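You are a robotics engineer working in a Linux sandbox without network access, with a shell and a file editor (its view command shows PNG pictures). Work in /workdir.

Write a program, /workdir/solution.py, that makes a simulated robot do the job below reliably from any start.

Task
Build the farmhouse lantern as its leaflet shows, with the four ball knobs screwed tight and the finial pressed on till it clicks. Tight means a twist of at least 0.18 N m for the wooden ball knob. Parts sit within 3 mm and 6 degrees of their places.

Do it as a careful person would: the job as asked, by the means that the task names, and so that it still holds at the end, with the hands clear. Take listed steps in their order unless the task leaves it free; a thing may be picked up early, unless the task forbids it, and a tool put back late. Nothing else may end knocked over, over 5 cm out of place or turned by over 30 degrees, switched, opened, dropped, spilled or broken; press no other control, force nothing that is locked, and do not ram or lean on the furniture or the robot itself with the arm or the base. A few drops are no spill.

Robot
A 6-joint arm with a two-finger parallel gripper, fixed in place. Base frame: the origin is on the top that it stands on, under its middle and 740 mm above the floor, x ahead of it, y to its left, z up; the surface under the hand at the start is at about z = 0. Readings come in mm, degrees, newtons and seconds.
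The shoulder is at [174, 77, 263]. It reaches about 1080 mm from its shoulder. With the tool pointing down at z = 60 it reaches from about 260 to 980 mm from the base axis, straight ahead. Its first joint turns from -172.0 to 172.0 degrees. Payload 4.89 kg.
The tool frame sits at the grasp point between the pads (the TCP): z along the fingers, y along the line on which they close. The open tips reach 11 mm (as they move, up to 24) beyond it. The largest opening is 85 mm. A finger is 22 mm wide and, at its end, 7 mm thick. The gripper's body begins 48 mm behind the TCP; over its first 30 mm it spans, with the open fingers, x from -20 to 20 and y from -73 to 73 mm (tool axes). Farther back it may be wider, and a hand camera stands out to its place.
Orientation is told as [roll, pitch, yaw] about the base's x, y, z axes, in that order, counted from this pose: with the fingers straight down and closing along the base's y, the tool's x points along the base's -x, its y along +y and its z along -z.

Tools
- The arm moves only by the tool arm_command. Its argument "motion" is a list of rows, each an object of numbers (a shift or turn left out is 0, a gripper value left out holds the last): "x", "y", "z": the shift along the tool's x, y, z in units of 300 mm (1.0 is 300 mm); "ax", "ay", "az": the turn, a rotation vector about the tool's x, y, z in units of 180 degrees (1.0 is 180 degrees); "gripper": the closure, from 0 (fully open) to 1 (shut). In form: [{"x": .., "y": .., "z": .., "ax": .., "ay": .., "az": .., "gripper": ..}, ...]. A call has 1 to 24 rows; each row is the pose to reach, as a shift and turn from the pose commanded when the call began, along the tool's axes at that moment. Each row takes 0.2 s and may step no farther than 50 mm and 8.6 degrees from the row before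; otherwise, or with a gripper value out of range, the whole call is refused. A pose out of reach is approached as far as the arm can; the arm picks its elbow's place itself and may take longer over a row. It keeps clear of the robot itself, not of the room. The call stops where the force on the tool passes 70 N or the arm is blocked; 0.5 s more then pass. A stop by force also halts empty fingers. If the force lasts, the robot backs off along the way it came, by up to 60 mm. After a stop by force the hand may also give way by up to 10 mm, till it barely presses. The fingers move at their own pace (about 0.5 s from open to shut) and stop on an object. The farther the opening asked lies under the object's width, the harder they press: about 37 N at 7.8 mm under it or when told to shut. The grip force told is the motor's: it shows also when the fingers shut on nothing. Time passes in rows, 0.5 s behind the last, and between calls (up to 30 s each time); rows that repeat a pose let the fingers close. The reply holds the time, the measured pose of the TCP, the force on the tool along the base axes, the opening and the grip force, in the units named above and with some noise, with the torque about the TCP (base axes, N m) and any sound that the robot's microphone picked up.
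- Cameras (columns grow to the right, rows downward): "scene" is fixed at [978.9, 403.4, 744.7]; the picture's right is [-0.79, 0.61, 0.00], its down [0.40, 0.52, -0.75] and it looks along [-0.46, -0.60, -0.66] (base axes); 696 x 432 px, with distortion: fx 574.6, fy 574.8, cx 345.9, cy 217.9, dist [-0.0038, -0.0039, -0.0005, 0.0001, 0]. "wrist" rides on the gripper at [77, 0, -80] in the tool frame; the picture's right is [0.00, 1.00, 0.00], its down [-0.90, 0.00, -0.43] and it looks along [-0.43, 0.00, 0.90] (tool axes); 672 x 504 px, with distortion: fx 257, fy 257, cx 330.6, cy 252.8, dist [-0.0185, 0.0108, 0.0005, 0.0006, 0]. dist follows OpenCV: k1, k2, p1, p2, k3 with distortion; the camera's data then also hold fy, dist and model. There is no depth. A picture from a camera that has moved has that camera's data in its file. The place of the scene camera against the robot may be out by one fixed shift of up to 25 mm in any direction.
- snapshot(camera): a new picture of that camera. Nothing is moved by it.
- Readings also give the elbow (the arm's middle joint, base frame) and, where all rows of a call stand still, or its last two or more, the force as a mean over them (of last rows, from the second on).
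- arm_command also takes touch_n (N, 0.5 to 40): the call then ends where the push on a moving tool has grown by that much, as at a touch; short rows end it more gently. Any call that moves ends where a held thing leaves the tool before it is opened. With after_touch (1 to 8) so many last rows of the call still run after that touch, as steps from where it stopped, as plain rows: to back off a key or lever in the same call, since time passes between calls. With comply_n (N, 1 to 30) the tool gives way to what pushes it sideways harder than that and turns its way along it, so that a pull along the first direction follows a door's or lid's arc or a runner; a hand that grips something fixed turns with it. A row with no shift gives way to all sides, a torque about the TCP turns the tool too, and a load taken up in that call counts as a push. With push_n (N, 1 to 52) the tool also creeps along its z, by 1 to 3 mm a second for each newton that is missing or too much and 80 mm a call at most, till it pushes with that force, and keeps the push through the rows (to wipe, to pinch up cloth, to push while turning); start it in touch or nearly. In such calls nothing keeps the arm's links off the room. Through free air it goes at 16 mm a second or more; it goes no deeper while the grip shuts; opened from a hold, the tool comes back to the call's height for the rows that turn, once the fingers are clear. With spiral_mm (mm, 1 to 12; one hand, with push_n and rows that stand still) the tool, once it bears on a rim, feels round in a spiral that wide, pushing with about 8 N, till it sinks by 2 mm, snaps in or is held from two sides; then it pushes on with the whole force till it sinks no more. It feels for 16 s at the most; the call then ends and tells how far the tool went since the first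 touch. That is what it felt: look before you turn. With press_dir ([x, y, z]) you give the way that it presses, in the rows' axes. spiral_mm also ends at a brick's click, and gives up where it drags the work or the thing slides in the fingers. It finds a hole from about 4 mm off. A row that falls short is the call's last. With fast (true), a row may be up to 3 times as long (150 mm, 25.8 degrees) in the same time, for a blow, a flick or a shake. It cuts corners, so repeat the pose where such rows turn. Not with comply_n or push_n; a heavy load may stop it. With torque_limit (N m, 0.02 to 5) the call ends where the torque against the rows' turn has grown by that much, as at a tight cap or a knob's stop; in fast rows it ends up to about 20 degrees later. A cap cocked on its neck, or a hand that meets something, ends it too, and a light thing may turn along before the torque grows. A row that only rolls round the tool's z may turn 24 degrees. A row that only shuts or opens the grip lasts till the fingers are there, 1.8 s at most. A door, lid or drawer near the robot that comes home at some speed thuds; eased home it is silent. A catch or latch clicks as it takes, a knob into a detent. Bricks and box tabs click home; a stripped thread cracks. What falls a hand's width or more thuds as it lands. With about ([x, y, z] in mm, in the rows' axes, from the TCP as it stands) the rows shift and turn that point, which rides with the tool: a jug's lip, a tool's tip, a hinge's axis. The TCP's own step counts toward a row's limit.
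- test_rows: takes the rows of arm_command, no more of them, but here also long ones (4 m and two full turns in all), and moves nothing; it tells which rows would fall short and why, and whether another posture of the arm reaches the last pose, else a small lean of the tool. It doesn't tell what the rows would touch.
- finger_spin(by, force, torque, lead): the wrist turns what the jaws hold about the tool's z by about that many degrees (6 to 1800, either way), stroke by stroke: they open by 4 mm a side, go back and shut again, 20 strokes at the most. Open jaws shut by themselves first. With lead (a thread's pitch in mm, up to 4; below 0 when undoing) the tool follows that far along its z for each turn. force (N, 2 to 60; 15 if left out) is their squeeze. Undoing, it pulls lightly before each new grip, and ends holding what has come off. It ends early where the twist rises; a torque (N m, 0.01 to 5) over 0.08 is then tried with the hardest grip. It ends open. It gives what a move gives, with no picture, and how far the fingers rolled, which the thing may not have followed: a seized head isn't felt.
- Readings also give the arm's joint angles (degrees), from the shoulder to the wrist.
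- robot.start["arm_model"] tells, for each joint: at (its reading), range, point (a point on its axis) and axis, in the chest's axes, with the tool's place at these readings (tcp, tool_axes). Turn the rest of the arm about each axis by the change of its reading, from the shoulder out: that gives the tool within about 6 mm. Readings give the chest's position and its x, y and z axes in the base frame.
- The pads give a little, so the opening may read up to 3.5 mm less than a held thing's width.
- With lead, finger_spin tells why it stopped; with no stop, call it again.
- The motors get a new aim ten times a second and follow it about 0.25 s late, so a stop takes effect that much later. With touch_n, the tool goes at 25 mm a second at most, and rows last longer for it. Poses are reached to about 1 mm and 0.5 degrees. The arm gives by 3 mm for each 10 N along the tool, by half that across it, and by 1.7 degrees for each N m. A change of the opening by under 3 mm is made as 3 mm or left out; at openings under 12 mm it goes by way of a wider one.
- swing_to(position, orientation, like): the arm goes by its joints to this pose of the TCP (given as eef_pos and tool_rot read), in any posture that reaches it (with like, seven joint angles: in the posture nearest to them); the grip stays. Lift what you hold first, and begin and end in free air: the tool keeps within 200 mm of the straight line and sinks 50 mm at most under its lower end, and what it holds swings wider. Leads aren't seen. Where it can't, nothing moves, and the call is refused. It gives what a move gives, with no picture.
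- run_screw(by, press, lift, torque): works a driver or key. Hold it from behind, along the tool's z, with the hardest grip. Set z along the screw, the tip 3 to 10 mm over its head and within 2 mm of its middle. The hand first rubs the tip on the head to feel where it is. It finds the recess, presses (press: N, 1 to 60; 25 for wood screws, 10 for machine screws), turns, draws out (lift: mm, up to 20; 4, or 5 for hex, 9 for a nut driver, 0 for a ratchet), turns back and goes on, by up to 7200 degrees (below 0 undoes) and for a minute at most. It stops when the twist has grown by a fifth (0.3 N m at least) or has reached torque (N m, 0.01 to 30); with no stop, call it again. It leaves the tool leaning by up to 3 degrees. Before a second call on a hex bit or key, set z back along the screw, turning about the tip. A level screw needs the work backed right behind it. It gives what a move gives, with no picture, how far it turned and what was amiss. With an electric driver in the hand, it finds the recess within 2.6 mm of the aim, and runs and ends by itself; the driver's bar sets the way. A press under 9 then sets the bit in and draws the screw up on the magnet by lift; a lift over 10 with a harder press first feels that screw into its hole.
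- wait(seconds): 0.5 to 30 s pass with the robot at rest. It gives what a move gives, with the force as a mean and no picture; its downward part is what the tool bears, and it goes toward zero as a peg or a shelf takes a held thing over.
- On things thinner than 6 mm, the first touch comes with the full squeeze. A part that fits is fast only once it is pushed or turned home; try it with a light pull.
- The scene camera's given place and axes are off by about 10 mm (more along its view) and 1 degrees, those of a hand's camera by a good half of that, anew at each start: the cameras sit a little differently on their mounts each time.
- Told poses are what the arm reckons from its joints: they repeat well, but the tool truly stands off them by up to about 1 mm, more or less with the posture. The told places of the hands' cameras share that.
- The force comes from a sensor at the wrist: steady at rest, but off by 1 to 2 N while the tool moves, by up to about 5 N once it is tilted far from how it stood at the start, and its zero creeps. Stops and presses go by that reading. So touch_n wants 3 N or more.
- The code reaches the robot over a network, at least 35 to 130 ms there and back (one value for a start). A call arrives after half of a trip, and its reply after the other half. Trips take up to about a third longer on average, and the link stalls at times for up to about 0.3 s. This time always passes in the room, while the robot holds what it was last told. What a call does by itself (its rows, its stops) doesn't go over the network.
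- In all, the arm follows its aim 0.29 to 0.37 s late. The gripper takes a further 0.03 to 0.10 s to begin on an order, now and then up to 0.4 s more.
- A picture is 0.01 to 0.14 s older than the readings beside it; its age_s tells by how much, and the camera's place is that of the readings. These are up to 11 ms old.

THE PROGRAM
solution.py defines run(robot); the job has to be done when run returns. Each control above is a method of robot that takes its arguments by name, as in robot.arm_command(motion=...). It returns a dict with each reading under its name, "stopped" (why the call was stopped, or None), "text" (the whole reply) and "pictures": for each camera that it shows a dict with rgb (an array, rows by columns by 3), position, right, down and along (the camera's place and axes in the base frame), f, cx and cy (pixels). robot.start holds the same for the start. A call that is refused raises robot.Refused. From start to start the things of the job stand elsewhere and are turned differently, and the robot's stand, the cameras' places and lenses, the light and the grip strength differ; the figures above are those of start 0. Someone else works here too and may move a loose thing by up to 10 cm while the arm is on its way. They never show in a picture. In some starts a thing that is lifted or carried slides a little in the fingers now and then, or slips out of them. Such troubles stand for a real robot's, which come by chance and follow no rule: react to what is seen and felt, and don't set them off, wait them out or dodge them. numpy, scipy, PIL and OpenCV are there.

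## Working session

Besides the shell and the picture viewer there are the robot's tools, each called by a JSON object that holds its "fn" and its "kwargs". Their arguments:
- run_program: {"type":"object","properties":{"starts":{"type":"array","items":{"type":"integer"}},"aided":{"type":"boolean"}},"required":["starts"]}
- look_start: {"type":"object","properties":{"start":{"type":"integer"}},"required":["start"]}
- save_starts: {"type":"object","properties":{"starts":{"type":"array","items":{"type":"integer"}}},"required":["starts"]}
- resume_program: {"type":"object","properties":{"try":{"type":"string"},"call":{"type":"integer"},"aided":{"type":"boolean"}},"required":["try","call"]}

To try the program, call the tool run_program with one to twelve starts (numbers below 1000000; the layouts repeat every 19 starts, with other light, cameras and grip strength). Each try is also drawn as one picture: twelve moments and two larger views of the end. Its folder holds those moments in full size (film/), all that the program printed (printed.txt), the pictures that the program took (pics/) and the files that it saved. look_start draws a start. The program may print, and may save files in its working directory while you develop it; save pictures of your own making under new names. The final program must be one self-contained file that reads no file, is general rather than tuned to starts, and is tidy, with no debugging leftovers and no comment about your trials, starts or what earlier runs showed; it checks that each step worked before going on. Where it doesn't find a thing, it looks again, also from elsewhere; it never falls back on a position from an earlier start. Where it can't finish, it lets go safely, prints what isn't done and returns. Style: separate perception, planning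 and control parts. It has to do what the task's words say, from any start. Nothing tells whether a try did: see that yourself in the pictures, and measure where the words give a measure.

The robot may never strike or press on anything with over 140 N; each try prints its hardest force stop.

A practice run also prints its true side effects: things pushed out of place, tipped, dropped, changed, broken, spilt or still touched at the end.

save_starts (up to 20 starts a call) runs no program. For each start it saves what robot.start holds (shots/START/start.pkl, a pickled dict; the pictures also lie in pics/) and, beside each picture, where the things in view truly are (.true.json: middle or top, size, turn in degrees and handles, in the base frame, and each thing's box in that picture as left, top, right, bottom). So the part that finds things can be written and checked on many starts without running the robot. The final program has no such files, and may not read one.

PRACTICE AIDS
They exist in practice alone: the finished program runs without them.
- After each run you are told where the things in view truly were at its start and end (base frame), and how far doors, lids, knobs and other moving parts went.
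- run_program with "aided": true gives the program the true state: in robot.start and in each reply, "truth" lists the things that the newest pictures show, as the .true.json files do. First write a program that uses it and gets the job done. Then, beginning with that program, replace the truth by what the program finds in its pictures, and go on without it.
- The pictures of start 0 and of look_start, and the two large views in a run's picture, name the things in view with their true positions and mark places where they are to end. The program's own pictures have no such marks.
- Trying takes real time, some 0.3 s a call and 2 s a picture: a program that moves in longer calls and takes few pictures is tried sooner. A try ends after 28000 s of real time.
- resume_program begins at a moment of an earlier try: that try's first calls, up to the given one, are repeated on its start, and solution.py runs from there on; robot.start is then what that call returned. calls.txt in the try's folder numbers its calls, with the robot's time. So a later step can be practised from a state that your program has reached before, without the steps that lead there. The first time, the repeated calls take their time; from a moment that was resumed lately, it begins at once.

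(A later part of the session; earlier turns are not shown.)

```bash
cd /workdir; cat src/30_room.py src/40_arm.py
```

```text
# ======================================================================================================================
# Planning
# ======================================================================================================================

APPROACH = 70.0               # the last stretch to a part runs this far along the fingers


def backed(tool, distance):
    return shifted(tool, -distance * tool[:3, 2])


class Chain:
    """The arm's joints, as the robot describes them."""
    SWING_LIMIT = -105.5      # beyond this angle of the first joint the forearm nears the post on the stand
    ELBOW_RANGE = (12.0, 157.0)
    SPARE = np.array([5, 5, 0, 5, 5, 12])
    THIN, THICK = 53.0, 70.0  # radii that hold the links and the wrist's first housing, with a margin

    def __init__(self, start):
        model, chest = start["arm_model"], pose(start["chest position"], np.array(start["chest axes"]).T)
        used = np.flatnonzero(np.any(model["axis"], axis=1))
        self.rest, self.limits = np.array(model["at"])[used], np.array(model["range"])[used]
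        self.limits += np.c_[self.SPARE, -self.SPARE]
        self.limits[0, 0], self.limits[2] = self.SWING_LIMIT, self.ELBOW_RANGE
        self.points = apply(chest, np.array(model["point"])[used])
        self.axes = unit(np.array(model["axis"])[used] @ chest[:3, :3].T)
        self.tool = chest @ pose(model["tcp"], Rotation.from_matrix(np.array(model["tool_axes"]).T).as_matrix())
        self.hub = self.points[0] * (1, 1, 0)
        self.hand_length = (self.tool[:3, 3] - self.points[4]) @ self.tool[:3, 2]

    def forward(self, joints):
        """The tool's pose, and a point on and the direction of each joint's axis."""
        frame, points, axes = np.eye(4), [], []
        for point, axis, angle in zip(self.points, self.axes, joints - self.rest):
            points.append(apply(frame, point))
            axes.append(frame[:3, :3] @ axis)
            frame = frame @ about(point, spin(axis, angle))
        return frame @ self.tool, np.array(points), np.array(axes)

    def wrist(self, tool):
        """Bearing and reach of the point where the last two axes meet."""
        place = backed(tool, self.hand_length)[:3, 3] - self.hub
        return np.array([heading(place), np.hypot(*place[:2])])

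    def angles(self, target):
        """Joint angles for a pose in the posture of the start, or None."""
        joints, swing = self.rest.copy(), wrap(self.wrist(target)[0] - self.wrist(self.tool)[0])
        joints[0] += swing
        joints[-1] += swing - wrap(hand_yaw(target) - hand_yaw(self.tool))
        for _ in range(25):
            tool, points, axes = self.forward(joints)
            error = np.r_[target[:3, 3] - tool[:3, 3], 5 * turn_of(target @ inv(tool))]
            if np.linalg.norm(error) < 1:
                return np.r_[joints[:-1], wrap(joints[-1])]
            slopes = np.c_[np.radians(np.cross(axes, tool[:3, 3] - points)), 5 * axes].T
            step = np.linalg.solve(slopes.T @ slopes + 0.05 * np.eye(len(joints)), slopes.T @ error)
            joints += step * min(1, 25 / abs(step).max())
        return None

    def links(self, target):
        """Balls (x, y, z, radius) that hold the forearm and the wrist at a pose; None if the arm would meet itself."""
        joints = self.angles(target)
        if joints is None or (joints < self.limits[:, 0]).any() or (joints > self.limits[:, 1]).any() or joints[4] < 20:
            return None
        points = self.forward(joints)[1]
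        hand = np.linspace(target[:3, 3], backed(target, self.hand_length)[:3, 3], 6)
        if np.linalg.norm(hand - points[1], axis=1).min() < 155 or np.linalg.norm(points[3] - self.hub - 150 * EZ) < 180:
            return None
        elbow, first, second, flange = points[2:]
        spans = [(elbow, first + 32 * unit(first - elbow), self.THIN, 15),
                 (first + 25 * unit(first - second), second + 10 * unit(second - first), self.THICK, 8),
                 (second, hand[-1], self.THIN, 5), (hand[-1], flange, self.THIN, 5)]
        return np.vstack([np.linspace((*a, radius), (*b, radius), count) for a, b, radius, count in spans])


def grazes(balls, obstacles):
    high = obstacles[obstacles[:, 2] > (balls[:, 2] - balls[:, 3]).min()]
    return bool(len(high)) and (cKDTree(high, balanced_tree=False).query(balls[:, :3])[0] < balls[:, 3]).any()


class Room:
    """What is known of the table: the fixtures, the lantern so far and the loose parts."""
    PLATE = Part(Shape("the stand's plate", [Block((364, 436), 38, 70)], [], 70, 285, BASE.tone), pose(-30 * EX))
    STAND = np.vstack([apply(PLATE.pose, PLATE.shape.solids[0].surface(6.0)),
                       Lathe([(0, 0), (150, 0), (150, 38), (0, 38)]).surface(10.0),
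                       Lathe([(0, 72), (36, 72), (36, 800), (0, 800)], (-153, -145)).surface(12.0)])
    FAR, FLOOR_GAP = 25.0, 0.4
    TALLEST_LOOSE = 95.0
    WALLS = np.array([-215.0, -660.0])      # the arm stays at greater x and y than these

    def __init__(self, chain, fixtures, parts):
        self.chain, self.fixtures = chain, fixtures
        self.base = next(part for part in parts if part.shape is BASE)
        self.loose = [part for part in parts if part.shape is not BASE]
        self.built = []
        self.threaded = None      # a part that is on the lantern, while its step is not yet done
        self.shunned = []         # poses that failed, each with the tool's axes that mattered

    def seat(self, step):
        return Part(step.shape, self.base.pose @ step.seat)

    @property
    def lantern(self):
        return [self.base] + [self.seat(step) for step in self.built]

    @property
    def landmark(self):
        """The part of the lantern that shows best from above."""
        return [part for part in self.lantern if part.shape in (BASE, ROOF)][-1]

    @property
    def parts(self):
        return self.lantern + self.loose + ([self.threaded] if self.threaded else [])

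    def missing(self):
        return {shape: count - sum(part.shape is shape for part in self.parts) for shape, count in KIT.items()}

    def without(self, part):
        """The room as it would be with a part taken out that is not yet built in."""
        other = copy.copy(self)
        other.loose = [loose for loose in self.loose if loose is not part]
        other.threaded = None if part is self.threaded else self.threaded
        return other

    def near(self, place, reach):
        return [part for part in self.parts if np.linalg.norm((part.middle - place)[:2]) < reach + part.shape.radius]

    def obstacles(self, place, reach=420.0):
        points = np.vstack([self.STAND, self.fixtures.points] + [part.surface for part in self.near(place, reach)])
        return points[np.linalg.norm(points[:, :2] - place[:2], axis=1) < reach]

    def hand_gap(self, tool, opening, obstacles):
        """The least distance of the hand from the obstacles, FAR at the most; mat and table count only at a touch."""
        corners, hulls = hand_hulls(round(opening))
        local = apply(inv(tool), obstacles)
        close = ((local > corners.min(0) - self.FAR) & (local < corners.max(0) + self.FAR)).all(1)
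        gaps = np.min([(local[close] @ planes[:, :3].T + planes[:, 3]).max(1) for planes in hulls], axis=0)
        on_mat = obstacles[close, 2] == FLOORS[1]
        corners = apply(tool, corners)
        if min(corners[:, 2].min() - FLOORS[0], gaps[on_mat].min(initial=self.FAR)) < self.FLOOR_GAP:
            return 0.0
        return min(gaps[~on_mat].min(initial=self.FAR), (corners[:, :2] - self.WALLS).min())

    def reachable(self, tool, obstacles, rear_gap=95.0):
        """Whether the arm can hold this pose with its links clear of everything, and so far from the wall behind it."""
        if any(np.linalg.norm((tool - bad)[:3, 3]) < 12 and all(angle_between(tool[:3, k], bad[:3, k]) < 7 for k in axes)
               for bad, axes in self.shunned):
            return False
        links = self.chain.links(tool)
        return (links is not None and (links[:, :3] - (*self.WALLS, 20) > (rear_gap, 50, 50)).all()
                and not grazes(links, obstacles))

    def accessible(self, place):
        """Whether the arm can bring the hand down upright over a place."""
        obstacles = self.obstacles(place)
        return any(self.reachable(pose((*place[:2], 25), hand_down(yaw)), obstacles) for yaw in (0, -90))

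    def way_gap(self, tool, opening, obstacles, needed):
        """The hand's least gap at a pose and on its way there; 0 if that is under what is needed, or out of reach."""
        above = backed(tool, APPROACH)
        stages = [backed(tool, back) for back in (0, 20, 45)] + [shifted(above, up * EZ) for up in (0, 45, 90)]
        gap = self.FAR
        for stage in stages:
            gap = min(gap, self.hand_gap(stage, opening, obstacles))
            if gap < needed:
                return 0.0
        return gap if all(self.reachable(stages[index], obstacles) for index in (0, 3, 5)) else 0.0

    def route(self, start, goal, opening, held=None):
        """Key poses from one pose to another: up, round the robot above all that is on the way, and down."""
        chain, turn = self.chain, wrap(hand_yaw(goal) - hand_yaw(start))
        first, last = chain.angles(start), chain.angles(goal)
        if first is not None and last is not None:
            by_joints = (last - first)[0] - (last - first)[-1]
            turn = by_joints + wrap(turn - by_joints)
        leans = [turn_of(end[:3, :3] @ hand_down(hand_yaw(end)).T) for end in (start, goal)]
        count = int(max(np.linalg.norm((goal - start)[:2, 3]) / 38, (abs(turn) + np.linalg.norm(leans[1] - leans[0])) / 7.5)) + 2
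        load = np.vstack([hand_hulls(round(opening))[0]] + ([held.surface[::5]] if held else []))
        arc = []
        for (bearing, reach), lean, yaw in zip(np.linspace(chain.wrist(start), chain.wrist(goal), count),
                                               np.linspace(*leans, count), hand_yaw(start) + np.linspace(0, turn, count)):
            rot = spin(lean) @ hand_down(yaw)
            wrist = chain.hub + reach * level(bearing)
            wrist[1] = max(wrist[1], min(backed(end, chain.hand_length)[1, 3] for end in (start, goal)) - 15)
            frame = pose(wrist + chain.hand_length * rot[:, 2] * (1, 1, 0), rot)
            arc.append(shifted(frame, (*np.maximum(self.WALLS - apply(frame, load)[:, :2].min(0), 0), 0)))
        obstacles = self.obstacles((start + goal)[:3, 3] / 2, np.linalg.norm((goal - start)[:2, 3]) / 2 + 320)[::2]
        obstacles = obstacles[(obstacles[:, 2] > FLOORS[1]) & (obstacles[:, 2] < 320)]
        lantern = np.vstack([part.surface for part in self.near(self.base.middle, 50)])
        heights = np.zeros(len(arc))
        for index, frame in enumerate(arc):
            for points in (apply(frame, load[load[:, 2] > -60]), apply(frame, load[load[:, 2] <= -60])):
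                under = ((obstacles[:, :2] > points[:, :2].min(0) - 18) & (obstacles[:, :2] < points[:, :2].max(0) + 18)).all(1)
                top = max(obstacles[under, 2].max(initial=0) + 20, self.TALLEST_LOOSE + 8)
                heights[index] = max(heights[index], top - points[:, 2].min())
            for _ in range(6):
                links = chain.links(shifted(frame, (heights[index] - 15) * EZ))
                if links is None or not grazes(links, lantern):
                    break
                heights[index] += 25
        heights = ndimage.maximum_filter1d(heights, 3)
        heights[[0, -1]] = np.maximum(heights[[0, -1]], (start[2, 3], goal[2, 3]))
        heights = (heights - 35 * abs(np.arange(len(arc)) - np.arange(len(arc))[:, None])).max(1)
        heights = np.minimum(np.maximum.accumulate(heights), np.maximum.accumulate(heights[::-1])[::-1])
        return [shifted(frame, height * EZ) for frame, height in zip(arc, heights)] + [goal]


# ======================================================================================================================
# Control
# ======================================================================================================================

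class Arm:
    """Moves the hand, and keeps track of the pose that the robot was last told."""
    ROWS, ROW_TURN = 22, 7.6

    def __init__(self, robot):
        self.robot = robot
        self.clicked = False      # whether a click was heard
        self.hindered = False     # whether a link met something in the last move, or its reach ran out
        self.note(robot.start)
        self.aim = self.tool
        self.camera = Camera(robot.start["pictures"]["wrist"], self.tool)

    def note(self, reply):
        self.reply, self.opening = reply, reply["opening"]
        self.clicked |= bool(re.search("heard:.*(click|snap)", reply["text"]))
        self.tool = pose(reply["eef_pos"], Rotation.from_euler("xyz", reply["tool_rot"], degrees=True).as_matrix() @ FINGERS_DOWN)

    @property
    def yaw(self):
        return hand_yaw(self.tool)

    def rows(self, poses):
        rows, turn = [], np.zeros(3)
        for step in inv(self.aim) @ np.array(poses):
            short = turn_of(step)
            turn = min((short, short - 360 * unit(short)), key=lambda option: np.linalg.norm(option - turn))
            rows.append(dict(zip(("x", "y", "z", "ax", "ay", "az"), np.r_[step[:3, 3] / 300, turn / 180].tolist())))
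        return rows

    def call(self, control, **arguments):
        try:
            return getattr(self.robot, control)(**arguments)
        except self.robot.Refused as refusal:
            raise Trouble(f"the robot refused a call: {refusal}") from refusal

    def can_follow(self, keys):
        """Whether the robot finds the way through the key poses within its reach."""
        keys = keys[::-(len(keys) // 20 + 1)][::-1]
        text = self.call("test_rows", motion=self.rows(keys))["text"]
        if "fall short" in text: trace("test", text, keys[-1][:3, 3])  #D
        return "fall short" not in text

    def send(self, poses, opening=None, **options):
        """Sends one call; gives the reason if the hand did not get to the last pose."""
        rows = self.rows(poses)
        if opening is not None:
            rows[0]["gripper"] = float(np.clip((FULL_OPENING - opening) / 86, 0, 1)) if opening else 1.0
        way = np.linalg.norm((poses[-1] - self.aim)[:3, 3])
        self.note(self.call("arm_command", motion=rows, **options))
        self.aim = poses[-1]
        error = np.r_[(self.tool - self.aim)[:3, 3], turn_of(self.tool @ inv(self.aim))]
        text = self.reply["text"]
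        self.hindered = "leant on" in text or (abs(error).max() > 3 and "out of reach" in text)
        stopped = self.reply["stopped"] or ("it was hindered" if self.hindered else None)
        trace("rows", len(rows), opening, options, self.tool[:3, 3], "err", error, "F", self.reply["force"], "op", self.opening, stopped, extras(self.reply))  #D
        loaded = np.linalg.norm(self.reply["force"]) > 6
        if stopped or (abs(error).max() > 3 and not loaded):
            self.aim = self.tool
        elif way > 1.5 and not loaded:
            self.aim = nudged(self.aim, error * np.repeat((0.25 if way < 100 else 0.6, 0.5), 3))
        return stopped

    def through(self, *keys, pace=45.0, opening=None, **options):
        """Goes in straight lines through the key poses, so many mm a row; gives the reason if it was stopped."""
        poses = [self.aim]
        for key in keys:
            step = np.r_[(key - poses[-1])[:3, 3], turn_of(key @ inv(poses[-1]))]
            count = int(np.ceil(max(np.linalg.norm(step[:3]) / pace, np.linalg.norm(step[3:]) / self.ROW_TURN) - 1e-3))
            poses += [nudged(poses[-1], step * share) for share in np.linspace(0, 1, count + 1)[1:]]
        poses = poses[1:] + [keys[-1]] * (1 if options else 2)
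        for first in range(0, len(poses), self.ROWS):
            stopped = self.send(poses[first:first + self.ROWS], opening if first == 0 else None, **options)
            if stopped:
                return stopped
        return None

    def set_opening(self, opening):
        """Opens or shuts the fingers; 0 shuts them hard."""
        self.send([self.aim] * 2, opening)

    def look(self):
        picture = self.call("snapshot", camera="wrist")["pictures"]["wrist"]
        return View(self.camera, picture, self.tool[:3, 3], self.opening)

    def screw(self, degrees, torque, pitch):
        """Turns what is between the fingers, and leaves them open; gives the twist at which it stopped, or 0."""
        self.note(self.call("finger_spin", by=degrees, force=15, torque=torque, lead=pitch))
        self.aim = self.tool
        trace("spin", degrees, torque, self.tool[:3, 3], self.yaw, "F", self.reply["force"], "M", self.reply["moment"], "op", self.opening, self.reply["stopped"], extras(self.reply))  #D
        reason = self.reply["stopped"] or ""
        told = re.search(r"at about ([\d.]+) N m", reason)
        return torque if "torque asked for" in reason else float(told[1]) if told else 0.0
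```

```bash
cd /workdir; cat src/31_plans.py
```

```text
LEAST_GAP = 2.5
POKE_OPENING = 5.0            # of the fingers, when they push or draw with their tips
NUDGE_OPENING = 14.0          # the same with room for a rod between them
STANDING = 22.0               # a part that is tilted less counts as standing


@dataclass
class Grasp:
    """A hold on a part."""
    hand: np.ndarray          # in the part's frame
    width: float
    opening: float
    merit: float
    skew: np.ndarray          # of the hand while it closes; the pads then roll the part square

    def tool(self, part):
        return part.pose @ self.skew @ self.hand


def holds(point, rot, depth, width, merit, roll=0):
    """Grasps of one point with the tips that far beyond it, with a wide and a narrow opening."""
    hand = pose(point, rot) @ pose((0, 0, depth - tip_reach(width)))
    return [Grasp(hand, width, width + spare, merit + spare / 4, about(point, spin(EX, roll))) for spare in (18, 10)]


def top_grasps(part, leans, shifts=(0,), raises=(0, 3), rolls=(0,)):
    """Holds on a standing part; only a rail can be taken off its middle, or with the hand rolled to a side."""
    grip, grasps = GRIPS[part.shape], []
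    if part.shape is not RAIL:
        shifts = rolls = (0,)
    for turn, lean, shift, higher, roll in itertools.product(grip.turns, leans, shifts, raises, rolls):
        sine, aslant = np.sin(np.radians(lean)), 0.21 * abs(roll)
        point = shift * EX - 7 * sine * level(turn) + (grip.tips + higher + 11 * abs(sine) + aslant) * EZ
        if grip.tips + higher + 2 * aslant < part.shape.height - 4:
            grasps += holds(point, hand_down(turn, lean), 0, grip.width,
                            -2 * higher - abs(lean) / 3 - abs(shift) / 5 - abs(roll) / 2, roll)
    return grasps


def side_grasps(part, new_tilt):
    """Holds across a round part that does not stand; the hand's lean is shared between now and the new tilt."""
    grip = GRIPS[part.shape]
    return [grasp for off in (0, -5, 5, -10, 10, -20, 20, -32, 32, -45, 45) for turn in (0, 180)
            for depth in (1.3, 2.5, 4, 6, 9, 13) if depth < grip.width / 2 and abs(part.tilt - new_tilt) / 2 + abs(off) < 62
            for grasp in holds((0, 0, grip.waist), spin(EY, off - (part.tilt + new_tilt) / 2) @ hand_down(turn), depth,
                               grip.width, 3 * np.log(depth) - abs(off) / 8)]


def ball_grasps(part):
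    """Holds on a knob from any side, however it lies."""
    back = part.pose[:3, :3].T
    return [grasp for yaw in range(0, 360, 10) for lean in range(-48, 49, 12) for shift in (0, -4, 4)
            for grasp in holds(KNOB.height / 2 * EZ + back @ level(yaw) * shift, back @ hand_down(yaw, lean), 4,
                               KNOB.height, -abs(lean) / 5 - abs(shift))]


def edge_grasps(part):
    """Holds on the faces of a rail that stands on its narrow side."""
    side = np.sign(part.pose[2, 1])
    return [grasp for turn in (0, 180) for lean in (0, -15, 15, -30, 30) for shift in (0, -20, 20)
            for grasp in holds((shift, 7 * side, RAIL.height / 2), spin(EX, -90 * side) @ hand_down(turn, lean), 4,
                               RAIL.height, -abs(lean) / 2 - abs(shift) / 5)]


def best_grasp(room, part, grasps, yaw, usable=None):
    """The grasp with the best mix of merit, room for the hand and a short turn from yaw; None if there is none."""
    obstacles, best = room.without(part).obstacles(part.middle), None
    for grasp in grasps:
        grasp.merit -= abs(wrap(hand_yaw(grasp.tool(part)) - yaw)) / 90
    for grasp in sorted(grasps, key=lambda option: -option.merit):
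        tool = grasp.tool(part)
        needed = max(LEAST_GAP, best.merit - grasp.merit if best else 0)
        if needed < 10 and room.hand_gap(tool, grasp.width, obstacles) > LEAST_GAP:
            gap = min(room.way_gap(tool, grasp.opening, obstacles, needed), 10)
            if gap > needed and (usable is None or usable(grasp)):
                grasp.merit += gap
                best = grasp
    return best


def seated_hand(room, step, held, turn):
    """The hand's pose with the held part on its seat, turned so far about the seat's axis."""
    return room.seat(step).pose @ pose(rot=spin(EZ, turn)) @ inv(held.pose)


def release_height(room, step, tool):
    """How far short of the seat the hand has to let go, and its gap there; the gap is 0 if it has no room."""
    obstacles = room.obstacles(room.base.middle)
    for short in np.arange(0, step.rise - 20, 3.0) if step.shape is RAIL else (0,):
        gap = room.hand_gap(shifted(tool, short * room.base.axis), GRIPS[step.shape].width + 8, obstacles)
        if gap > (3 if step.shape is RAIL else 1):
            return short, gap
    return 0, 0.0


def seating(room, step, held, yaw):
    """The best turn about the seat's axis in which to set the held part on; None if none will do."""
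    obstacles, best, best_merit = room.obstacles(room.base.middle), None, -np.inf
    for turn in GRIPS[step.shape].turns:
        tool = seated_hand(room, step, held, turn)
        short, gap = release_height(room, step, tool)
        merit = min(gap, 10 if short == 0 else 3) - short / 3 - abs(wrap(hand_yaw(tool) - yaw)) / 90
        if gap and merit > best_merit and all(room.reachable(shifted(tool, up * room.base.axis), obstacles, rear_gap=72)
                                              for up in (short, max(ROD_TOP - step.seat[2, 3], 0) + 40)):
            best, best_merit = turn, merit
    return best


def direct_grasp(room, part, step, yaw):
    """A grasp with which the part can go straight on to the lantern."""
    if part.tilt > STANDING:
        return None
    grasps = top_grasps(part, (0, -12, 12) if part.shape in (RAIL, ROOF) else (0,), (0, -18, 18))
    return best_grasp(room, part, grasps, yaw,
                      lambda grasp: seating(room, step, Part(part.shape, inv(grasp.hand)), yaw) is not None)


def detours(part):
    """Ways to bring a part into a better state, best first: grasps, and the turn in which to set it down."""
    if part.tilt <= STANDING:
        yield top_grasps(part, (0, -12, 12, -24, 24), (0, -25, 25)), np.eye(3)
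        yield top_grasps(part, range(-48, 49, 12), (0, -25, 25, -45, 45), (0, 3, 6.8), (0, -8, 8, -15, 15)), np.eye(3)
    elif part.shape is RAIL:
        yield edge_grasps(part), spin(EX, 46 * np.sign(part.pose[2, 1]))
    elif part.shape is not ROOF:
        yield side_grasps(part, 0), np.eye(3)
        yield side_grasps(part, 90), spin(EY, 90)
    if part.shape is KNOB:
        yield ball_grasps(part), part.pose[:3, :3]


def clears_floor(shape, rot, grasp):
    """Whether the hand stays above the floor when it sets the part down turned like rot."""
    tool = resting(shape, rot, np.zeros(3)).pose @ grasp.hand
    return apply(tool, hand_hulls(round(grasp.width))[0])[:, 2].min() > 1.0


def landing(room, part, grasp, rot, yaw):
    """The part as it would rest, turned like rot, on another flat place where the hand has room; or None."""
    shape, fixtures = part.shape, room.fixtures
    spots = apply(fixtures.mat_frame, [(x, y, FLOORS[1]) for x in np.arange(-fixtures.mat_half[0], fixtures.mat_half[0], 25)
                                       for y in np.arange(-fixtures.mat_half[1], fixtures.mat_half[1], 25)])
    things = room.obstacles(part.middle, 2000)
    things = things[things[:, 2] > FLOORS[1]]
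    space = np.minimum(cKDTree(things[:, :2]).query(spots[:, :2])[0], fixtures.inside_mat(spots) + 25)
    reach = np.linalg.norm(spots - room.chain.hub, axis=1)
    cost = (np.linalg.norm(spots - part.middle, axis=1) / 5 - np.minimum(space - shape.radius, 110)
            + np.maximum(abs(reach - 570) - 150, 0) + np.maximum(220 - spots[:, 0], 0))
    order, free = np.argsort(cost), (space > 40) & (np.linalg.norm((spots - part.middle)[:, :2], axis=1) > 35)
    for spot in filter(room.accessible, spots[order[free[order]]][:90]):
        obstacles = room.obstacles(spot)
        options = [resting(shape, spin(EZ, turn) @ rot, spot) for turn in range(0, 360, 30)]
        for down in sorted(options, key=lambda option: abs(wrap(hand_yaw(option.pose @ grasp.hand) - yaw))):
            if (fixtures.inside_mat(down.surface).min() > 8 and down.distance(things).min() > 20
                    and room.way_gap(down.pose @ grasp.hand, grasp.width + 8, obstacles, 12) and handy(room, down, yaw)):
                return down
    return None


def handy(room, part, yaw):
    """Whether a part that was set down can be taken again: from above if it stands, to be stood up if it lies."""
    if part.tilt < STANDING:
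        return best_grasp(room, part, top_grasps(part, (0,)), yaw) is not None
    if abs(part.tilt - 90) < 30:
        grasps = [grasp for grasp in side_grasps(tidied(part), 0) if clears_floor(part.shape, np.eye(3), grasp)]
        return best_grasp(room, tidied(part), grasps, yaw) is not None
    return True


def plan_pick(room, part, step, yaw):
    """How to take a part: a grasp, and where to set it down if it can't go straight on to the lantern; or None."""
    room = room.without(part)
    grasp = direct_grasp(room, part, step, yaw)
    if grasp:
        return grasp, None
    for grasps, rot in detours(part):
        grasp = best_grasp(room, part, [grasp for grasp in grasps if clears_floor(part.shape, rot, grasp)], yaw)
        down = grasp and landing(room, part, grasp, rot, hand_yaw(grasp.tool(part)))
        if down:
            return grasp, down
    return None


def finger_tips(opening):
    return box_corners((-11, -opening / 2 - 7, 0), (11, opening / 2 + 7, tip_reach(opening)))


def poke(point, rot, opening):
    """The pose of the hand, so turned, with the lowest corner or edge of its finger tips at a point."""
    corners = finger_tips(opening) @ rot.T
    return pose(point - corners[corners[:, 2] < corners[:, 2].min() + 0.1].mean(0), rot)


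def plan_nudge(room, rail, seat, yaw):
    """For a rail that has jammed askew on its rods: poses that touch its higher end and push it home; or None."""
    obstacles, options = room.without(rail).obstacles(rail.middle), []
    end = 1 if rail.pose[:3, 0] @ seat.axis > 0 else -1
    for along, way, lean, turn in itertools.product((25, 58), range(0, 360, 15), (25, 37, 50), range(0, 360, 90)):
        hand = poke((end * along, 0, RAIL.height), spin(level(way + 90), lean) @ hand_down(way + turn), NUDGE_OPENING)
        last = seat.pose @ hand
        gap = room.hand_gap(last, NUDGE_OPENING, obstacles)
        if gap > LEAST_GAP:
            first = shifted(last, (rail.at(RAIL.height, end * along) - seat.at(RAIL.height, end * along)) @ seat.axis * seat.axis)
            options.append((min(gap, 6) + along / 15 - lean / 20 - abs(wrap(hand_yaw(last) - yaw)) / 90, first, last))
    for _, first, last in sorted(options, key=lambda option: -option[0]):
        if all(room.way_gap(tool, NUDGE_OPENING, obstacles, LEAST_GAP) for tool in (shifted(first, 8 * seat.axis), last)):
            return first, last
    return None


def towed(rail, hole, pull):
    """A rail after one of its holes was drawn along; the other end trails."""
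    end = hole + pull
    tail = 2 * rail.at(RAIL.height) - hole
    for place in np.linspace(hole, end, 8):
        tail = place + 2 * ROD_OFFSET * unit((tail - place) * (1, 1, 0))
    return Part(RAIL, pose((end + tail) / 2 - RAIL.height * EZ, spin(EZ, heading(end - tail))))


def plan_tow(room, rail, step, yaw):
    """For a rail that can't be gripped: a pose with a finger's corner in its hole, and a pull that frees it; or None."""
    room = room.without(rail)
    obstacles, options = room.obstacles(rail.middle), []
    things = obstacles[obstacles[:, 2] > FLOORS[1]]
    for end, way, turn in itertools.product((-ROD_OFFSET, ROD_OFFSET), range(0, 360, 20), range(45, 360, 90)):
        hole, rot = rail.at(RAIL.height, end), spin(level(way + 90), 40) @ hand_down(way + turn)
        hole[2] = room.fixtures.floor(hole) + RAIL.height
        tool = poke(hole, rot, POKE_OPENING)
        gap = room.way_gap(tool, POKE_OPENING, obstacles, LEAST_GAP)
        for pull in (far * level(way + aside) for aside in (0, -25, 25, -50, 50) for far in (60, 100) if gap):
            after = towed(rail, hole, pull)
            if room.fixtures.floor(hole + pull) == room.fixtures.floor(hole):
                merit = min(gap, 6) * 3 + min(after.distance(things, 60).min(), 50) - abs(wrap(hand_yaw(tool) - yaw)) / 90
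                options.append((merit, tool, pull, after))
    for _, tool, pull, after in sorted(options, key=lambda option: -option[0])[:40]:
        if (all(room.way_gap(shifted(tool, share * pull), POKE_OPENING, obstacles, LEAST_GAP) for share in (0.25, 0.5, 0.75, 1))
                and plan_pick(room, after, step, yaw)):
            return tool, pull, after
    return None


def free_shifts(room, part):
    """Level shifts along which a part can slide to an open place within reach, shortest first."""
    things, shifts, floor = room.obstacles(part.middle, 250 + part.shape.radius), [], room.fixtures.floor
    things = things[(things[:, 2] > FLOORS[1]) & (things[:, 2] < part.surface[:, 2].max() + 60)]
    least = min(part.distance(things).min(initial=6), 6) - 1.5
    for ahead in map(level, range(0, 360, 10)):
        for far in range(10, 181, 10):
            after = part.moved(pose(far * ahead))
            gap = after.distance(things, 60).min(initial=60)
            if gap < least or floor(after.middle) > floor(part.middle) or room.fixtures.inside_mat(after.middle) < -120:
                break
            if gap > 28 and room.accessible(after.middle):
                shifts.append((far + 10) * ahead)
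                break
    return sorted(shifts, key=np.linalg.norm)


def plan_shove(room, part):
    """For any part that can't be gripped: a pose with the finger tips behind it, and a push that frees it; or None."""
    room = room.without(part)
    obstacles, low = room.obstacles(part.middle, 320), np.r_[part.middle[:2], room.fixtures.floor(part.middle) + 4]
    for shift, aside in itertools.product(free_shifts(room, part), (0, -7, 7, -13, 13)):
        ahead, way = unit(shift), heading(shift)
        rear = low + (((part.surface - low) @ ahead).min() - 5) * ahead + aside * level(way + 90)
        for side, lean, turn in itertools.product((0, -40, 40, -75, 75, -125, 125, 180), (25, 45), range(0, 360, 90)):
            tool = poke(rear, spin(level(way + side - 90), lean) @ hand_down(way + turn), POKE_OPENING)
            tool = shifted(tool, -((apply(tool, finger_tips(POKE_OPENING)) - rear) @ ahead).max() * ahead)
            if (all(room.way_gap(shifted(tool, share * shift), POKE_OPENING, obstacles, LEAST_GAP) for share in (0, 0.5, 1))
                    and room.way_gap(tool, POKE_OPENING, part.surface, LEAST_GAP)):
                return tool, shift, part.moved(pose(shift - 5 * ahead))
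    return None


def easiest(room, step, yaw):
    """The loose part that suits the step best, or None."""
    def ease(part):
        grasp = direct_grasp(room, part, step, yaw)
        return (grasp.merit if grasp else -30) + 20 * part.score - np.linalg.norm(part.middle - room.base.middle) / 100

    parts = [part for part in room.loose if part.shape is step.shape]
    return max(parts, key=ease) if len(parts) > 1 else next(iter(parts), None)


def look_poses(room, place, yaw, distance, views, screens):
    """Yields poses from which the camera sees a place past the screens, from another side than in the views so far."""
    obstacles = room.obstacles(place)
    options = [(abs(turn) / 15 + lean / 10 + farther / 15,
                backed(pose(place, spin(level(side), lean) @ hand_down(yaw + turn)), distance + farther))
               for turn in (0, -45, 45, -90, 90, -135, 135, 180) for lean in (0, 20, 36) for farther in (0, 45, 100)
               for side in range(0, 360, 45 if lean else 360)]
    for _, tool in sorted(options, key=lambda option: option[0]):
        sight = apply(tool, CAMERA_PLACE) - place
        if (angle_between(sight, EZ) < 48 and all(angle_between(sight, view.eye - place) > 25 for view in views)
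                and all(screen.distance(place + unit(sight) * SIGHT_STEPS[4:, None]).min() > 10 for screen in screens)
                and room.hand_gap(tool, FULL_OPENING, obstacles) > 15 and room.reachable(tool, obstacles)):
            yield tool
```

```bash
cd /workdir; sed -n 1,260p src/50_job.py
```

```text
# ======================================================================================================================
# The job
# ======================================================================================================================

TABLE_LOW, TABLE_HIGH = (-150, -600), (1050, 110)
SURVEY = [((600, -100, 290), 0, 0), ((830, -100, 270), 0, 0), ((800, -330, 270), 0, 0), ((800, -350, 270), -70, 0),
          ((600, -370, 290), -90, 0), ((400, -370, 290), -90, 0), ((190, -400, 290), -110, 0), ((130, -400, 290), -170, 0),
          ((300, -280, 290), -180, 0), ((500, -200, 290), -180, 0), ((500, -200, 290), -90, 25), ((500, -250, 290), 0, -20),
          ((400, -130, 290), 70, 0), ((680, -130, 290), 90, 0)]
SEARCH_PLACES = [np.array([x, y, FLOORS[1]]) for x in (30, 280, 540, 800) for y in (-480, -260, -40) if x > 100 or y < -300]
SEARCH_REACH = 180.0
PROBES = [(0, 0), (0, 0), (1.8, 0), (-1.8, 0), (0, 1.8), (0, -1.8)]
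ENTERED = {KNOB: 3.5, FINIAL: 4.0}    # how far these slip on to their pins before they resist
KNOB_TORQUE, KNOB_TIGHT, KNOB_PITCH = 0.26, 0.22, 1.0     # N m asked for, N m accepted, mm a turn
FINIAL_PUSHES = (20, 27, 34, 42)
CONE_HEIGHT = 38.7                    # where the tips of the nearly shut fingers bear on the finial


class Builder:
    def __init__(self, robot):
        self.arm, self.chain = Arm(robot), Chain(robot.start)
        self.room = None
        self.held = None          # the part in the hand, in the tool's frame
        self.width = None         # the opening at which it was gripped
        self.last_place = None    # where a part was last handled
        self.goal = None          # the pose for which the hand last set out
        self.doubts = []          # places where things may not be as they were last seen
        self.alarms = []          # what single pictures have called into question in the present step
        self.fast = False         # whether the part of the present step is screwed tight or has clicked

    # ---- moving ----

    def move(self, *keys, **options):
        """Goes through the key poses; tells whether a touch ended the move."""
        stopped = self.arm.through(*keys, **options)
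        if self.held and self.arm.opening < self.width - 5:
            name, self.held = self.held.shape.name, None
            self.doubts.append(self.arm.tool[:3, 3] * (1, 1, 0))
            raise Slipped(f"the {name} slipped out of the fingers")
        if stopped and "touch_n" not in options or self.arm.hindered:
            raise Blocked(f"the arm was stopped: {stopped}")
        return bool(stopped)

    def travel(self, goal, opening=None, then=None):
        """Goes over everything to a pose, if the robot can get there and on to a further one."""
        arm = self.arm
        keys = self.room.route(arm.aim, goal, max(arm.opening, opening or 0), self.held)
        ends = [goal] if then is None else [goal, then]
        self.goal = ends[-1]
        if not arm.can_follow(keys[:-1] + ends):
            self.room.shunned.append((self.goal, (0, 2)))
            raise OutOfReach("a pose is out of the robot's reach")
        self.move(*keys, opening=opening)

    # ---- looking ----

    def confirmed(self, good, alarm):
        """Whether a single picture bears out what is expected; if not, that is a trouble, unless a closer look has
        twice found nothing amiss."""
        if not good and self.alarms.count(alarm) < 2:
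            self.alarms.append(alarm)
            raise Trouble(alarm)
        return good

    def survey(self):
        """Looks over the whole table, calibrates the camera and finds the kit."""
        arm, views = self.arm, []
        self.move(shifted(arm.tool, max(300 - arm.tool[2, 3], 0) * EZ))
        for place, yaw, lean in SURVEY:
            self.move(pose(place, hand_down(yaw, lean)))
            views.append(arm.look())
        specks = calibrate(arm.camera, views)
        balance_colours(arm.camera, views, TABLE_LOW, TABLE_HIGH)
        parts = find_parts(views, TABLE_LOW, TABLE_HIGH, KIT)
        if not any(part.shape is BASE for part in parts):
            raise Trouble("the base was not found")
        parts = [examine(part, best_views(part, views, 8), parts) if part.shape is BASE else part for part in parts]
        for _ in range(3):
            refine_mount(arm.camera, [(part, best_views(part, views, 8)) for part in parts if part.score > 0.55], parts)
            parts = [fit(part, best_views(part, views, 8), stiffness(3, 3), (3, 2), parts) for part in parts]
        fixtures = Fixtures(Chart(views, TABLE_LOW, TABLE_HIGH), specks, [part for part in parts if part.shape in (BASE, ROOF)])
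        self.room = Room(self.chain, fixtures, [tidied(part) for part in parts])
        self.last_place = self.room.base.middle
        trace("survey", *[show(part) for part in self.room.parts], sep="\n")  #D

    def look_at(self, place, count, distance, screens=None):
        """Views of a place from several sides, past the screens or else past all parts round it."""
        views = []
        if screens is None:
            screens = [part for part in [Room.PLATE, *self.room.near(place, 150)] if part.distance(place[None])[0] > 12]
        for tool in look_poses(self.room, place, self.arm.yaw, distance, views, screens):
            with contextlib.suppress(OutOfReach):
                self.travel(tool, None if self.held else FULL_OPENING)
                views.append(self.arm.look())
            if len(views) == count:
                break
        return views

    def recheck(self, part, views):
        """Puts a new fit of a loose part in the place of the old one; strikes the part out if it is not there."""
        room = self.room
        room.loose.remove(part)
        seen = examine(part, views, room.near(part.middle, 150))
        trace("examine", show(part), "->", show(seen), len(views))  #D
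        sketch(views[-1], [seen], room.near(part.middle, 150), views[:-1])  #D
        if not credible(seen):
            return None
        room.loose.append(seen)
        return seen

    def look_about(self, place):
        """Takes stock of the loose parts round a place."""
        room, views = self.room, self.look_at(place, 4, 210)
        for part in list(room.loose):
            if np.linalg.norm((part.middle - place)[:2]) < SEARCH_REACH and len(best_views(part, views)) > 1:
                self.recheck(part, best_views(part, views))
        found = find_parts(views, place[:2] - SEARCH_REACH, place[:2] + SEARCH_REACH, room.missing(), room.parts)
        trace("look about", place, [show(part) for part in found])  #D
        room.loose += [part for part in found if credible(part)]

    def find(self, step):
        """A loose part for the step, seen from close by; the table is searched if none is where it was."""
        places = [self.last_place] + sorted(SEARCH_PLACES, key=lambda place: np.linalg.norm(place - self.last_place))
        for misses in range(2 * len(places)):
            part = easiest(self.room, step, self.arm.yaw)
            if part:
                place = part.at(min(part.shape.height / 2, 25))
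                views = self.look_at(place, 2 + (part.shape is KNOB) + min(misses, 2), 125 + part.shape.radius / 3)
                seen = self.recheck(part, views) if len(views) > 1 else part
                if seen:
                    return seen
                self.look_about(place * (1, 1, 0))
            elif places:
                self.look_about(places.pop(0))
        raise Trouble(f"no {step.shape.name} was found")

    def find_lantern(self):
        """Finds the lantern anew: it may have rocked on the mat's edge, or someone may have moved it."""
        room = self.room
        views = self.look_at(room.base.middle, 4, 270, screens=[])
        base = find_base(room.base, room.built, views, room.near(room.base.middle, 200)[len(room.lantern):])
        trace("lantern", show(room.base), "->", show(base), len(views))  #D
        if base.score < 0.35:
            raise Trouble("the lantern was not found")
        room.base = base

    def sight(self, step):
        """Sees the held part and what it goes on to in one picture."""
        room, view = self.room, self.arm.look()
        held, landmark = fit_held(self.held, view), room.landmark
        others = [part for part in room.lantern if part.shape is not landmark.shape] + [held]
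        seen = fit(landmark, [view], stiffness((3, 3, 0.5), (0.3, 0.3, 2)), (8, 4, 2, 2), others)
        base = room.base.moved(seen.pose @ inv(landmark.pose))
        shown = [held, seen]  #D
        if landmark.shape is ROOF:
            pin = step.pin.moved(base.pose)
            seen_pin = find_pin(pin, view, [held])
            base = base.moved(pose(seen_pin.middle - pin.middle))
            trace("pin %.2f" % seen_pin.score, seen_pin.middle - pin.middle); shown.append(seen_pin)  #D
        now = held.moved(inv(view.tool))  #D
        trace("sight held %.2f" % held.score, now.pose[:3, 3], (now.pose - self.held.pose)[:3, 3], turn_of(now.pose @ inv(self.held.pose)), "base %.2f" % seen.score, (base.at(178) - room.base.at(178)), turn_of(base.pose @ inv(room.base.pose)))  #D
        sketch(view, shown, others)  #D
        if self.confirmed(seen.score > 0.3, "the lantern is no longer where it was"):
            room.base = base
        if self.confirmed(held.score > 0.3, f"the {step.shape.name} has shifted in the fingers"):
            self.held = held.moved(inv(view.tool))

    def inspect(self, step):
        """Looks from several sides for the step's part on the lantern, at any height."""
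        room, seat = self.room, self.room.seat(step)
        views = self.look_at(seat.middle, 3, 190)
        room.threaded = find_threaded(seat, np.arange(0, step.rise, 9), views, room.lantern)
        if not room.threaded:
            self.doubts.append(room.base.middle * (1, 1, 0))

    def is_done(self, step):
        part = self.room.threaded
        return bool(part and part.score and np.linalg.norm(part.middle - self.room.seat(step).middle) < 3.5
                    and (self.fast or step.shape not in (KNOB, FINIAL)))

    # ---- handling ----

    def take(self, part, grasp):
        arm, room, name = self.arm, self.room, part.shape.name
        tool = grasp.tool(part)
        self.travel(backed(tool, APPROACH), grasp.opening, tool)
        view = arm.look()
        seen = fit(part, [view], stiffness((4, 4, 0.5), (0.7, 0.7, 4)), (8, 4, 2, 2), room.without(part).near(part.middle, 150))
        trace("pregrasp", show(part), "->", show(seen))  #D
        sketch(view, [seen])  #D
        self.last_place = part.middle * (1, 1, 0)
        self.doubts.append(self.last_place)
        if self.confirmed(seen.score > 0.45 * part.score and np.linalg.norm(seen.middle - part.middle) < 4,
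                          f"the {name} is no longer where it was"):
            part.pose = seen.pose
        tool = grasp.tool(part)
        self.move(backed(tool, 35))
        if self.move(tool, pace=10, touch_n=5) and np.linalg.norm((arm.tool - tool)[:3, 3]) > 2.5:
            room.shunned.append((tool, (1,)))
            raise Trouble(f"the fingers met something on the way to the {name}")
        arm.set_opening(0)
        held = Part(part.shape, inv(grasp.hand))
        held.pose[[0, 2], 3] = (inv(arm.tool) @ part.pose)[[0, 2], 3]
        view = arm.look()  #D
        trace("gripped %.2f" % fit_held(held, view).score, arm.opening, (fit_held(held, view).moved(inv(view.tool)).pose - held.pose)[:3, 3])  #D
        if not -5 < arm.opening - grasp.width < 3:
            raise Trouble(f"the {name} was missed")
        if part.shape is RAIL:
            self.confirmed(fit_held(held, arm.look()).score > 0.55, "the rail is not gripped where it should be")
        self.doubts.pop()
        self.room = room.without(part)
        self.held, self.width = held, arm.opening
        self.move(shifted(arm.aim, 25 * EZ), pace=15)

    def release(self, spare):
        self.arm.set_opening(self.width + spare)
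        self.held = None
        self.move(backed(self.arm.aim, 12), backed(self.arm.aim, APPROACH), pace=30)

    def set_down(self, down):
        """Sets the held part down on the mat."""
        arm, tool = self.arm, down.pose @ inv(self.held.pose)
        self.travel(shifted(tool, 30 * EZ), then=tool)
        self.move(shifted(tool, -4 * EZ), pace=6, touch_n=4)
        trace("down", (arm.tool - tool)[:3, 3])  #D
        self.last_place = down.middle * (1, 1, 0)
        if (arm.tool - tool)[2, 3] > 11:
            self.doubts.append(self.last_place)
            raise Trouble(f"something is in the way of setting the {down.shape.name} down")
        self.release(10)
        if down.shape is RAIL:
            down = resting(RAIL, spin(EZ, heading(down.pose[:3, 0])), self.last_place + FLOORS[1] * EZ)
        self.room.loose.append(tidied(Part(down.shape, down.pose, 1.0)))

    def put_aside(self):
        """Sets the held part down on a free place, the right way up if the hand's hold allows it."""
        arm, shape = self.arm, self.held.shape
        part, grasp = self.held.moved(arm.tool), Grasp(inv(self.held.pose), self.width, self.width + 10, 0, np.eye(4))
        for rot in (np.eye(3), spin(EY, 90), part.pose[:3, :3]):
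            down = clears_floor(shape, rot, grasp) and landing(self.room, part, grasp, rot, arm.yaw)
            if down:
                return self.set_down(down)
        raise Trouble(f"there is no room to set the {shape.name} down")

    def free(self, part, step):
        """Brings a part that the hand can't grip into the open: a rail is drawn by a hole, anything else is pushed."""
        arm, room = self.arm, self.room
        hooked = part.shape is RAIL and part.tilt < STANDING and plan_tow(room, part, step, arm.yaw)
        plan = hooked or (part in room.loose and plan_shove(room, part))
        if not plan:
            raise Trouble(f"the hand can't get at the {step.shape.name}")
        tool, pull, after = plan
        trace("tow", bool(hooked), show(part), tool[:3, 3], tool[:3, 2], pull, show(after))  #D
        self.travel(backed(tool, APPROACH), POKE_OPENING, tool)
        self.move(backed(tool, 25))
        if hooked:
            self.move(backed(tool, 12), shifted(tool, 5 * EZ), shifted(tool, -5 * EZ), pace=2.5, touch_n=3)
            self.move(shifted(arm.tool, -0.7 * EZ))
```

```bash
cd /workdir; sed -n 261,500p src/50_job.py
```

```text
        else:
            self.move(tool, pace=5, touch_n=4)
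        self.move(shifted(arm.aim, pull), pace=4, touch_n=12 if hooked else 6)
        self.move(shifted(arm.aim, 12 * EZ), shifted(backed(arm.aim, APPROACH), 12 * EZ), pace=20)
        self.last_place = (part.middle + after.middle) / 2 * (1, 1, 0)
        part.pose = after.pose
        self.look_about(self.last_place)

    def withdraw(self):
        """Gets the hand out from between things."""
        arm = self.arm
        if arm.tool[2, 3] < ROD_TOP + 80:
            if not self.held:
                arm.set_opening(min(arm.opening + 10, FULL_OPENING))
            self.move(backed(arm.aim, 40), shifted(backed(arm.aim, 40), 30 * EZ), pace=20)

    def pick(self, part, step):
        """Takes the part in the hand in the best way that the robot can reach; gives the plan, or None."""
        for _ in range(25):
            plan = plan_pick(self.room, part, step, self.arm.yaw)
            with contextlib.suppress(OutOfReach):
                if plan:
                    trace("plan", show(part), "merit %.0f" % plan[0].merit, "lean %.0f" % angle_between((part.pose @ plan[0].hand)[:3, 2], -EZ), plan[1] and show(plan[1]))  #D
                    self.take(part, plan[0])
                return plan
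        return None

    def fetch(self, step):
        """Takes a part for the step in the hand, after standing it up or moving it if need be."""
        for _ in range(5):
            part = self.room.threaded or self.find(step)
            plan = self.pick(part, step)
            if plan is None:
                self.free(part, step)
            elif plan[1] is None:
                return
            else:
                self.set_down(plan[1])
        raise Trouble(f"the {step.shape.name} does not stay as it is set down")

    def wriggle(self, twist):
        """Circles the held part while it bears lightly on a ledge, so that it slips past it."""
        start = self.arm.aim
        self.move(*(start @ pose((0.7 + 0.5 * share) * level(1080 * share) + (1 + 1.5 * share) * EZ,
                                 spin(EZ, twist * np.sin(4 * np.pi * share))) for share in np.linspace(0, 1, 19)),
                  start @ pose(2.5 * EZ))

    def lower(self, step, aim, short):
        """Lowers the held part from over its entry; tells whether it went as deep as it should."""
        arm, up, stalls, left = self.arm, self.room.base.axis, 0, step.rise
        while True:
            self.move(shifted(aim, (short - 2) * up), pace=5, touch_n=5)
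            before, left = left, (arm.tool - aim)[:3, 3] @ up
            trace("left", left, "rise", step.rise, "short", short, (inv(self.room.seat(step).pose) @ arm.tool @ self.held.pose)[:3, 3])  #D
            if left < (step.rise - ENTERED[step.shape] if step.shape in ENTERED else short + 3.5):
                return True
            stalls += before - left < 8
            if stalls > (1 if left > step.rise - 12 else 3):
                return False
            self.wriggle(0.8 if step.shape in (RAIL, ROOF) else 0)

    def insert(self, step):
        """Threads the held part on and lowers it as far as the hand can go; gives the hand's pose for the seat."""
        room = self.room
        turn = seating(room, step, self.held, self.arm.yaw)
        if turn is None:
            raise Trouble(f"the hand has no room to set the {step.shape.name} on")
        tool, up = seated_hand(room, step, self.held, turn), room.base.axis
        self.travel(shifted(tool, max(step.rise, ROD_TOP - step.seat[2, 3] - 40) * up) @ pose(step.view_from),
                    then=shifted(tool, release_height(room, step, tool)[0] * up))
        if step.entry < ROD_TOP:
            self.sight(step)
        for probe in PROBES:
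            self.move(shifted(seated_hand(room, step, self.held, turn), step.rise * up) @ pose(step.view_from), pace=30)
            self.sight(step)
            aim, up = seated_hand(room, step, self.held, turn) @ pose((*probe, 0)), room.base.axis
            short, gap = release_height(room, step, aim)
            if not gap:
                raise Trouble(f"the hand has no room to set the {step.shape.name} on")
            self.move(shifted(aim, (step.rise + 14) * up), shifted(aim, (step.rise + 5) * up))
            if self.lower(step, aim, short):
                return aim
            self.move(shifted(aim, (step.rise + 10) * up), pace=15)
        raise Trouble(f"the {step.shape.name} does not go on")

    def screw_tight(self, seated):
        """Screws the knob between the fingers down its rod till the twist is high enough."""
        arm, up = self.arm, self.room.base.axis
        for _ in range(5):
            if arm.screw(1440, KNOB_TORQUE, KNOB_PITCH) >= KNOB_TIGHT:
                self.fast = True
                return self.release(14)
            if arm.opening < self.width / 2:
                break
            left = max((arm.tool - seated)[:3, 3] @ up, 0)
            self.move(pose(seated[:3, 3] + left * up, align(arm.tool[:3, 2], -up) @ arm.tool[:3, :3]))
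        raise Trouble("the knob does not get tight")

    def screw_on_further(self, step):
        """Goes back to a knob that is on its rod, and tightens it."""
        room, knob, seat = self.room, self.room.threaded, self.room.seat(step)
        rise = max((knob.middle - seat.middle) @ seat.axis, 0) * seat.axis
        grasp = best_grasp(room.without(knob), seat, top_grasps(seat, (0,)), self.arm.yaw)
        if not grasp:
            raise Trouble("the hand has no room to turn the knob")
        seated, self.width = grasp.tool(seat), grasp.width
        self.travel(backed(seated, APPROACH), grasp.opening, seated)
        self.move(shifted(seated, rise), pace=10, touch_n=5)
        self.screw_tight(seated)

    def press_home(self, step):
        """Presses on the cone of the finial, harder each time, till it clicks."""
        arm, seat = self.arm, self.room.seat(step)
        tool = pose(seat.at(CONE_HEIGHT + tip_reach(POKE_OPENING)), align(arm.tool[:3, 2], -seat.axis) @ arm.tool[:3, :3])
        self.travel(backed(tool, 40), POKE_OPENING, tool)
        self.move(backed(tool, 10))
        for push in FINIAL_PUSHES:
            if not arm.clicked:
                self.move(backed(tool, -1 - 0.7 * push), pace=2.5, touch_n=push)
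                trace("pressed", push, (inv(tool) @ arm.tool)[:3, 3])  #D
        arm.through(backed(tool, 10), pace=10, opening=30)
        self.move(backed(tool, 50))
        self.fast = arm.clicked

    def nudge(self, step):
        """Pushes down the higher end of a rail that has jammed on its rods."""
        seat = self.room.seat(step)
        plan = plan_nudge(self.room, self.room.threaded, seat, self.arm.yaw)
        if not plan:
            raise Trouble("the hand can't get at the jammed rail")
        first, last = plan
        trace("nudge", first[:3, 3], last[:3, 3], first[:3, 2])  #D
        above = shifted(first, 8 * seat.axis)
        self.travel(backed(above, APPROACH), NUDGE_OPENING, last)
        self.move(above, pace=20)
        self.move(shifted(last, -3 * seat.axis), pace=3, touch_n=10)
        self.move(above, backed(above, APPROACH), pace=20)

    def set_on(self, step):
        """Puts the held part on the lantern, and makes it fast if it is a knob or the finial."""
        self.fast = self.arm.clicked = False
        try:
            seated = self.insert(step)
        except Slipped:
            if np.linalg.norm((self.doubts[-1] - self.room.base.middle)[:2]) < BASE.radius:
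                self.room.threaded = self.room.seat(step)
            raise
        self.room.threaded, self.held = self.room.seat(step), None
        if step.shape is KNOB:
            return self.screw_tight(seated)
        self.release(10)
        if step.shape is FINIAL:
            self.press_home(step)

    def advance(self, step):
        """Does what the step still needs, and takes a look at the outcome."""
        part = self.room.threaded
        if part and step.shape is KNOB:
            self.screw_on_further(step)
        elif part and step.shape is FINIAL:
            self.press_home(step)
        elif part and step.shape is RAIL and (inv(self.room.base.pose) @ part.pose)[2, 3] < LEDGE - 6:
            self.nudge(step)
        else:
            self.fetch(step)
            self.set_on(step)
        seat = self.room.seat(step)
        self.room.threaded = find_threaded(seat, (0,), [self.arm.look()], self.room.lantern) or seat

    # ---- the whole job ----

    def recover(self, step):
        """Gets back to a known state after a trouble: the hand free and empty, and the table as it is now."""
        self.withdraw()
        self.find_lantern()
        if self.room.threaded:
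            self.inspect(step)
        while self.doubts and not self.room.threaded:
            self.look_about(self.doubts.pop())
        if self.held:
            self.put_aside()

    def do_step(self, step):
        for attempt in range(10):
            try:
                if attempt:
                    self.recover(step)
                if not self.is_done(step):
                    self.advance(step)
                if not self.is_done(step):
                    raise Trouble(f"the {step.shape.name} is not firmly on its seat")
                self.room.built.append(step)
                self.room.threaded, self.doubts, self.alarms = None, [], []
                return
            except Trouble as trouble:
                trace("TROUBLE", trouble)  #D
                print(f"Trouble with part {len(self.room.built) + 1}: {trouble}.")
                if isinstance(trouble, Blocked) and self.goal is not None:
                    self.room.shunned.append((self.goal, (0, 2)))
                last = trouble
        raise last

    def build(self):
        if self.room is None:
            self.survey()
        for step in leaflet_steps()[len(self.room.built):]:
            checkpoint(self, step)  #D
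            self.do_step(step)

    def leave(self):
        """Lets go of what is held, and takes the hand well clear."""
        for action in (self.withdraw, self.put_aside):
            with contextlib.suppress(Trouble):
                if self.held:
                    action()
        with contextlib.suppress(Trouble):
            self.withdraw()
            self.move(shifted(self.arm.aim, max(380 - self.arm.tool[2, 3], 0) * EZ))


def run(robot):
    builder = Builder(robot)
    resume(builder)  #D
    try:
        builder.build()
        print("The lantern is built.")
    except Trouble as trouble:
        rest = leaflet_steps()[len(builder.room.built) if builder.room else 0:]
        print(f"Stopped because {trouble}. Not done: {', '.join(step.shape.name for step in rest)}.")
    finally:
        builder.leave()
```

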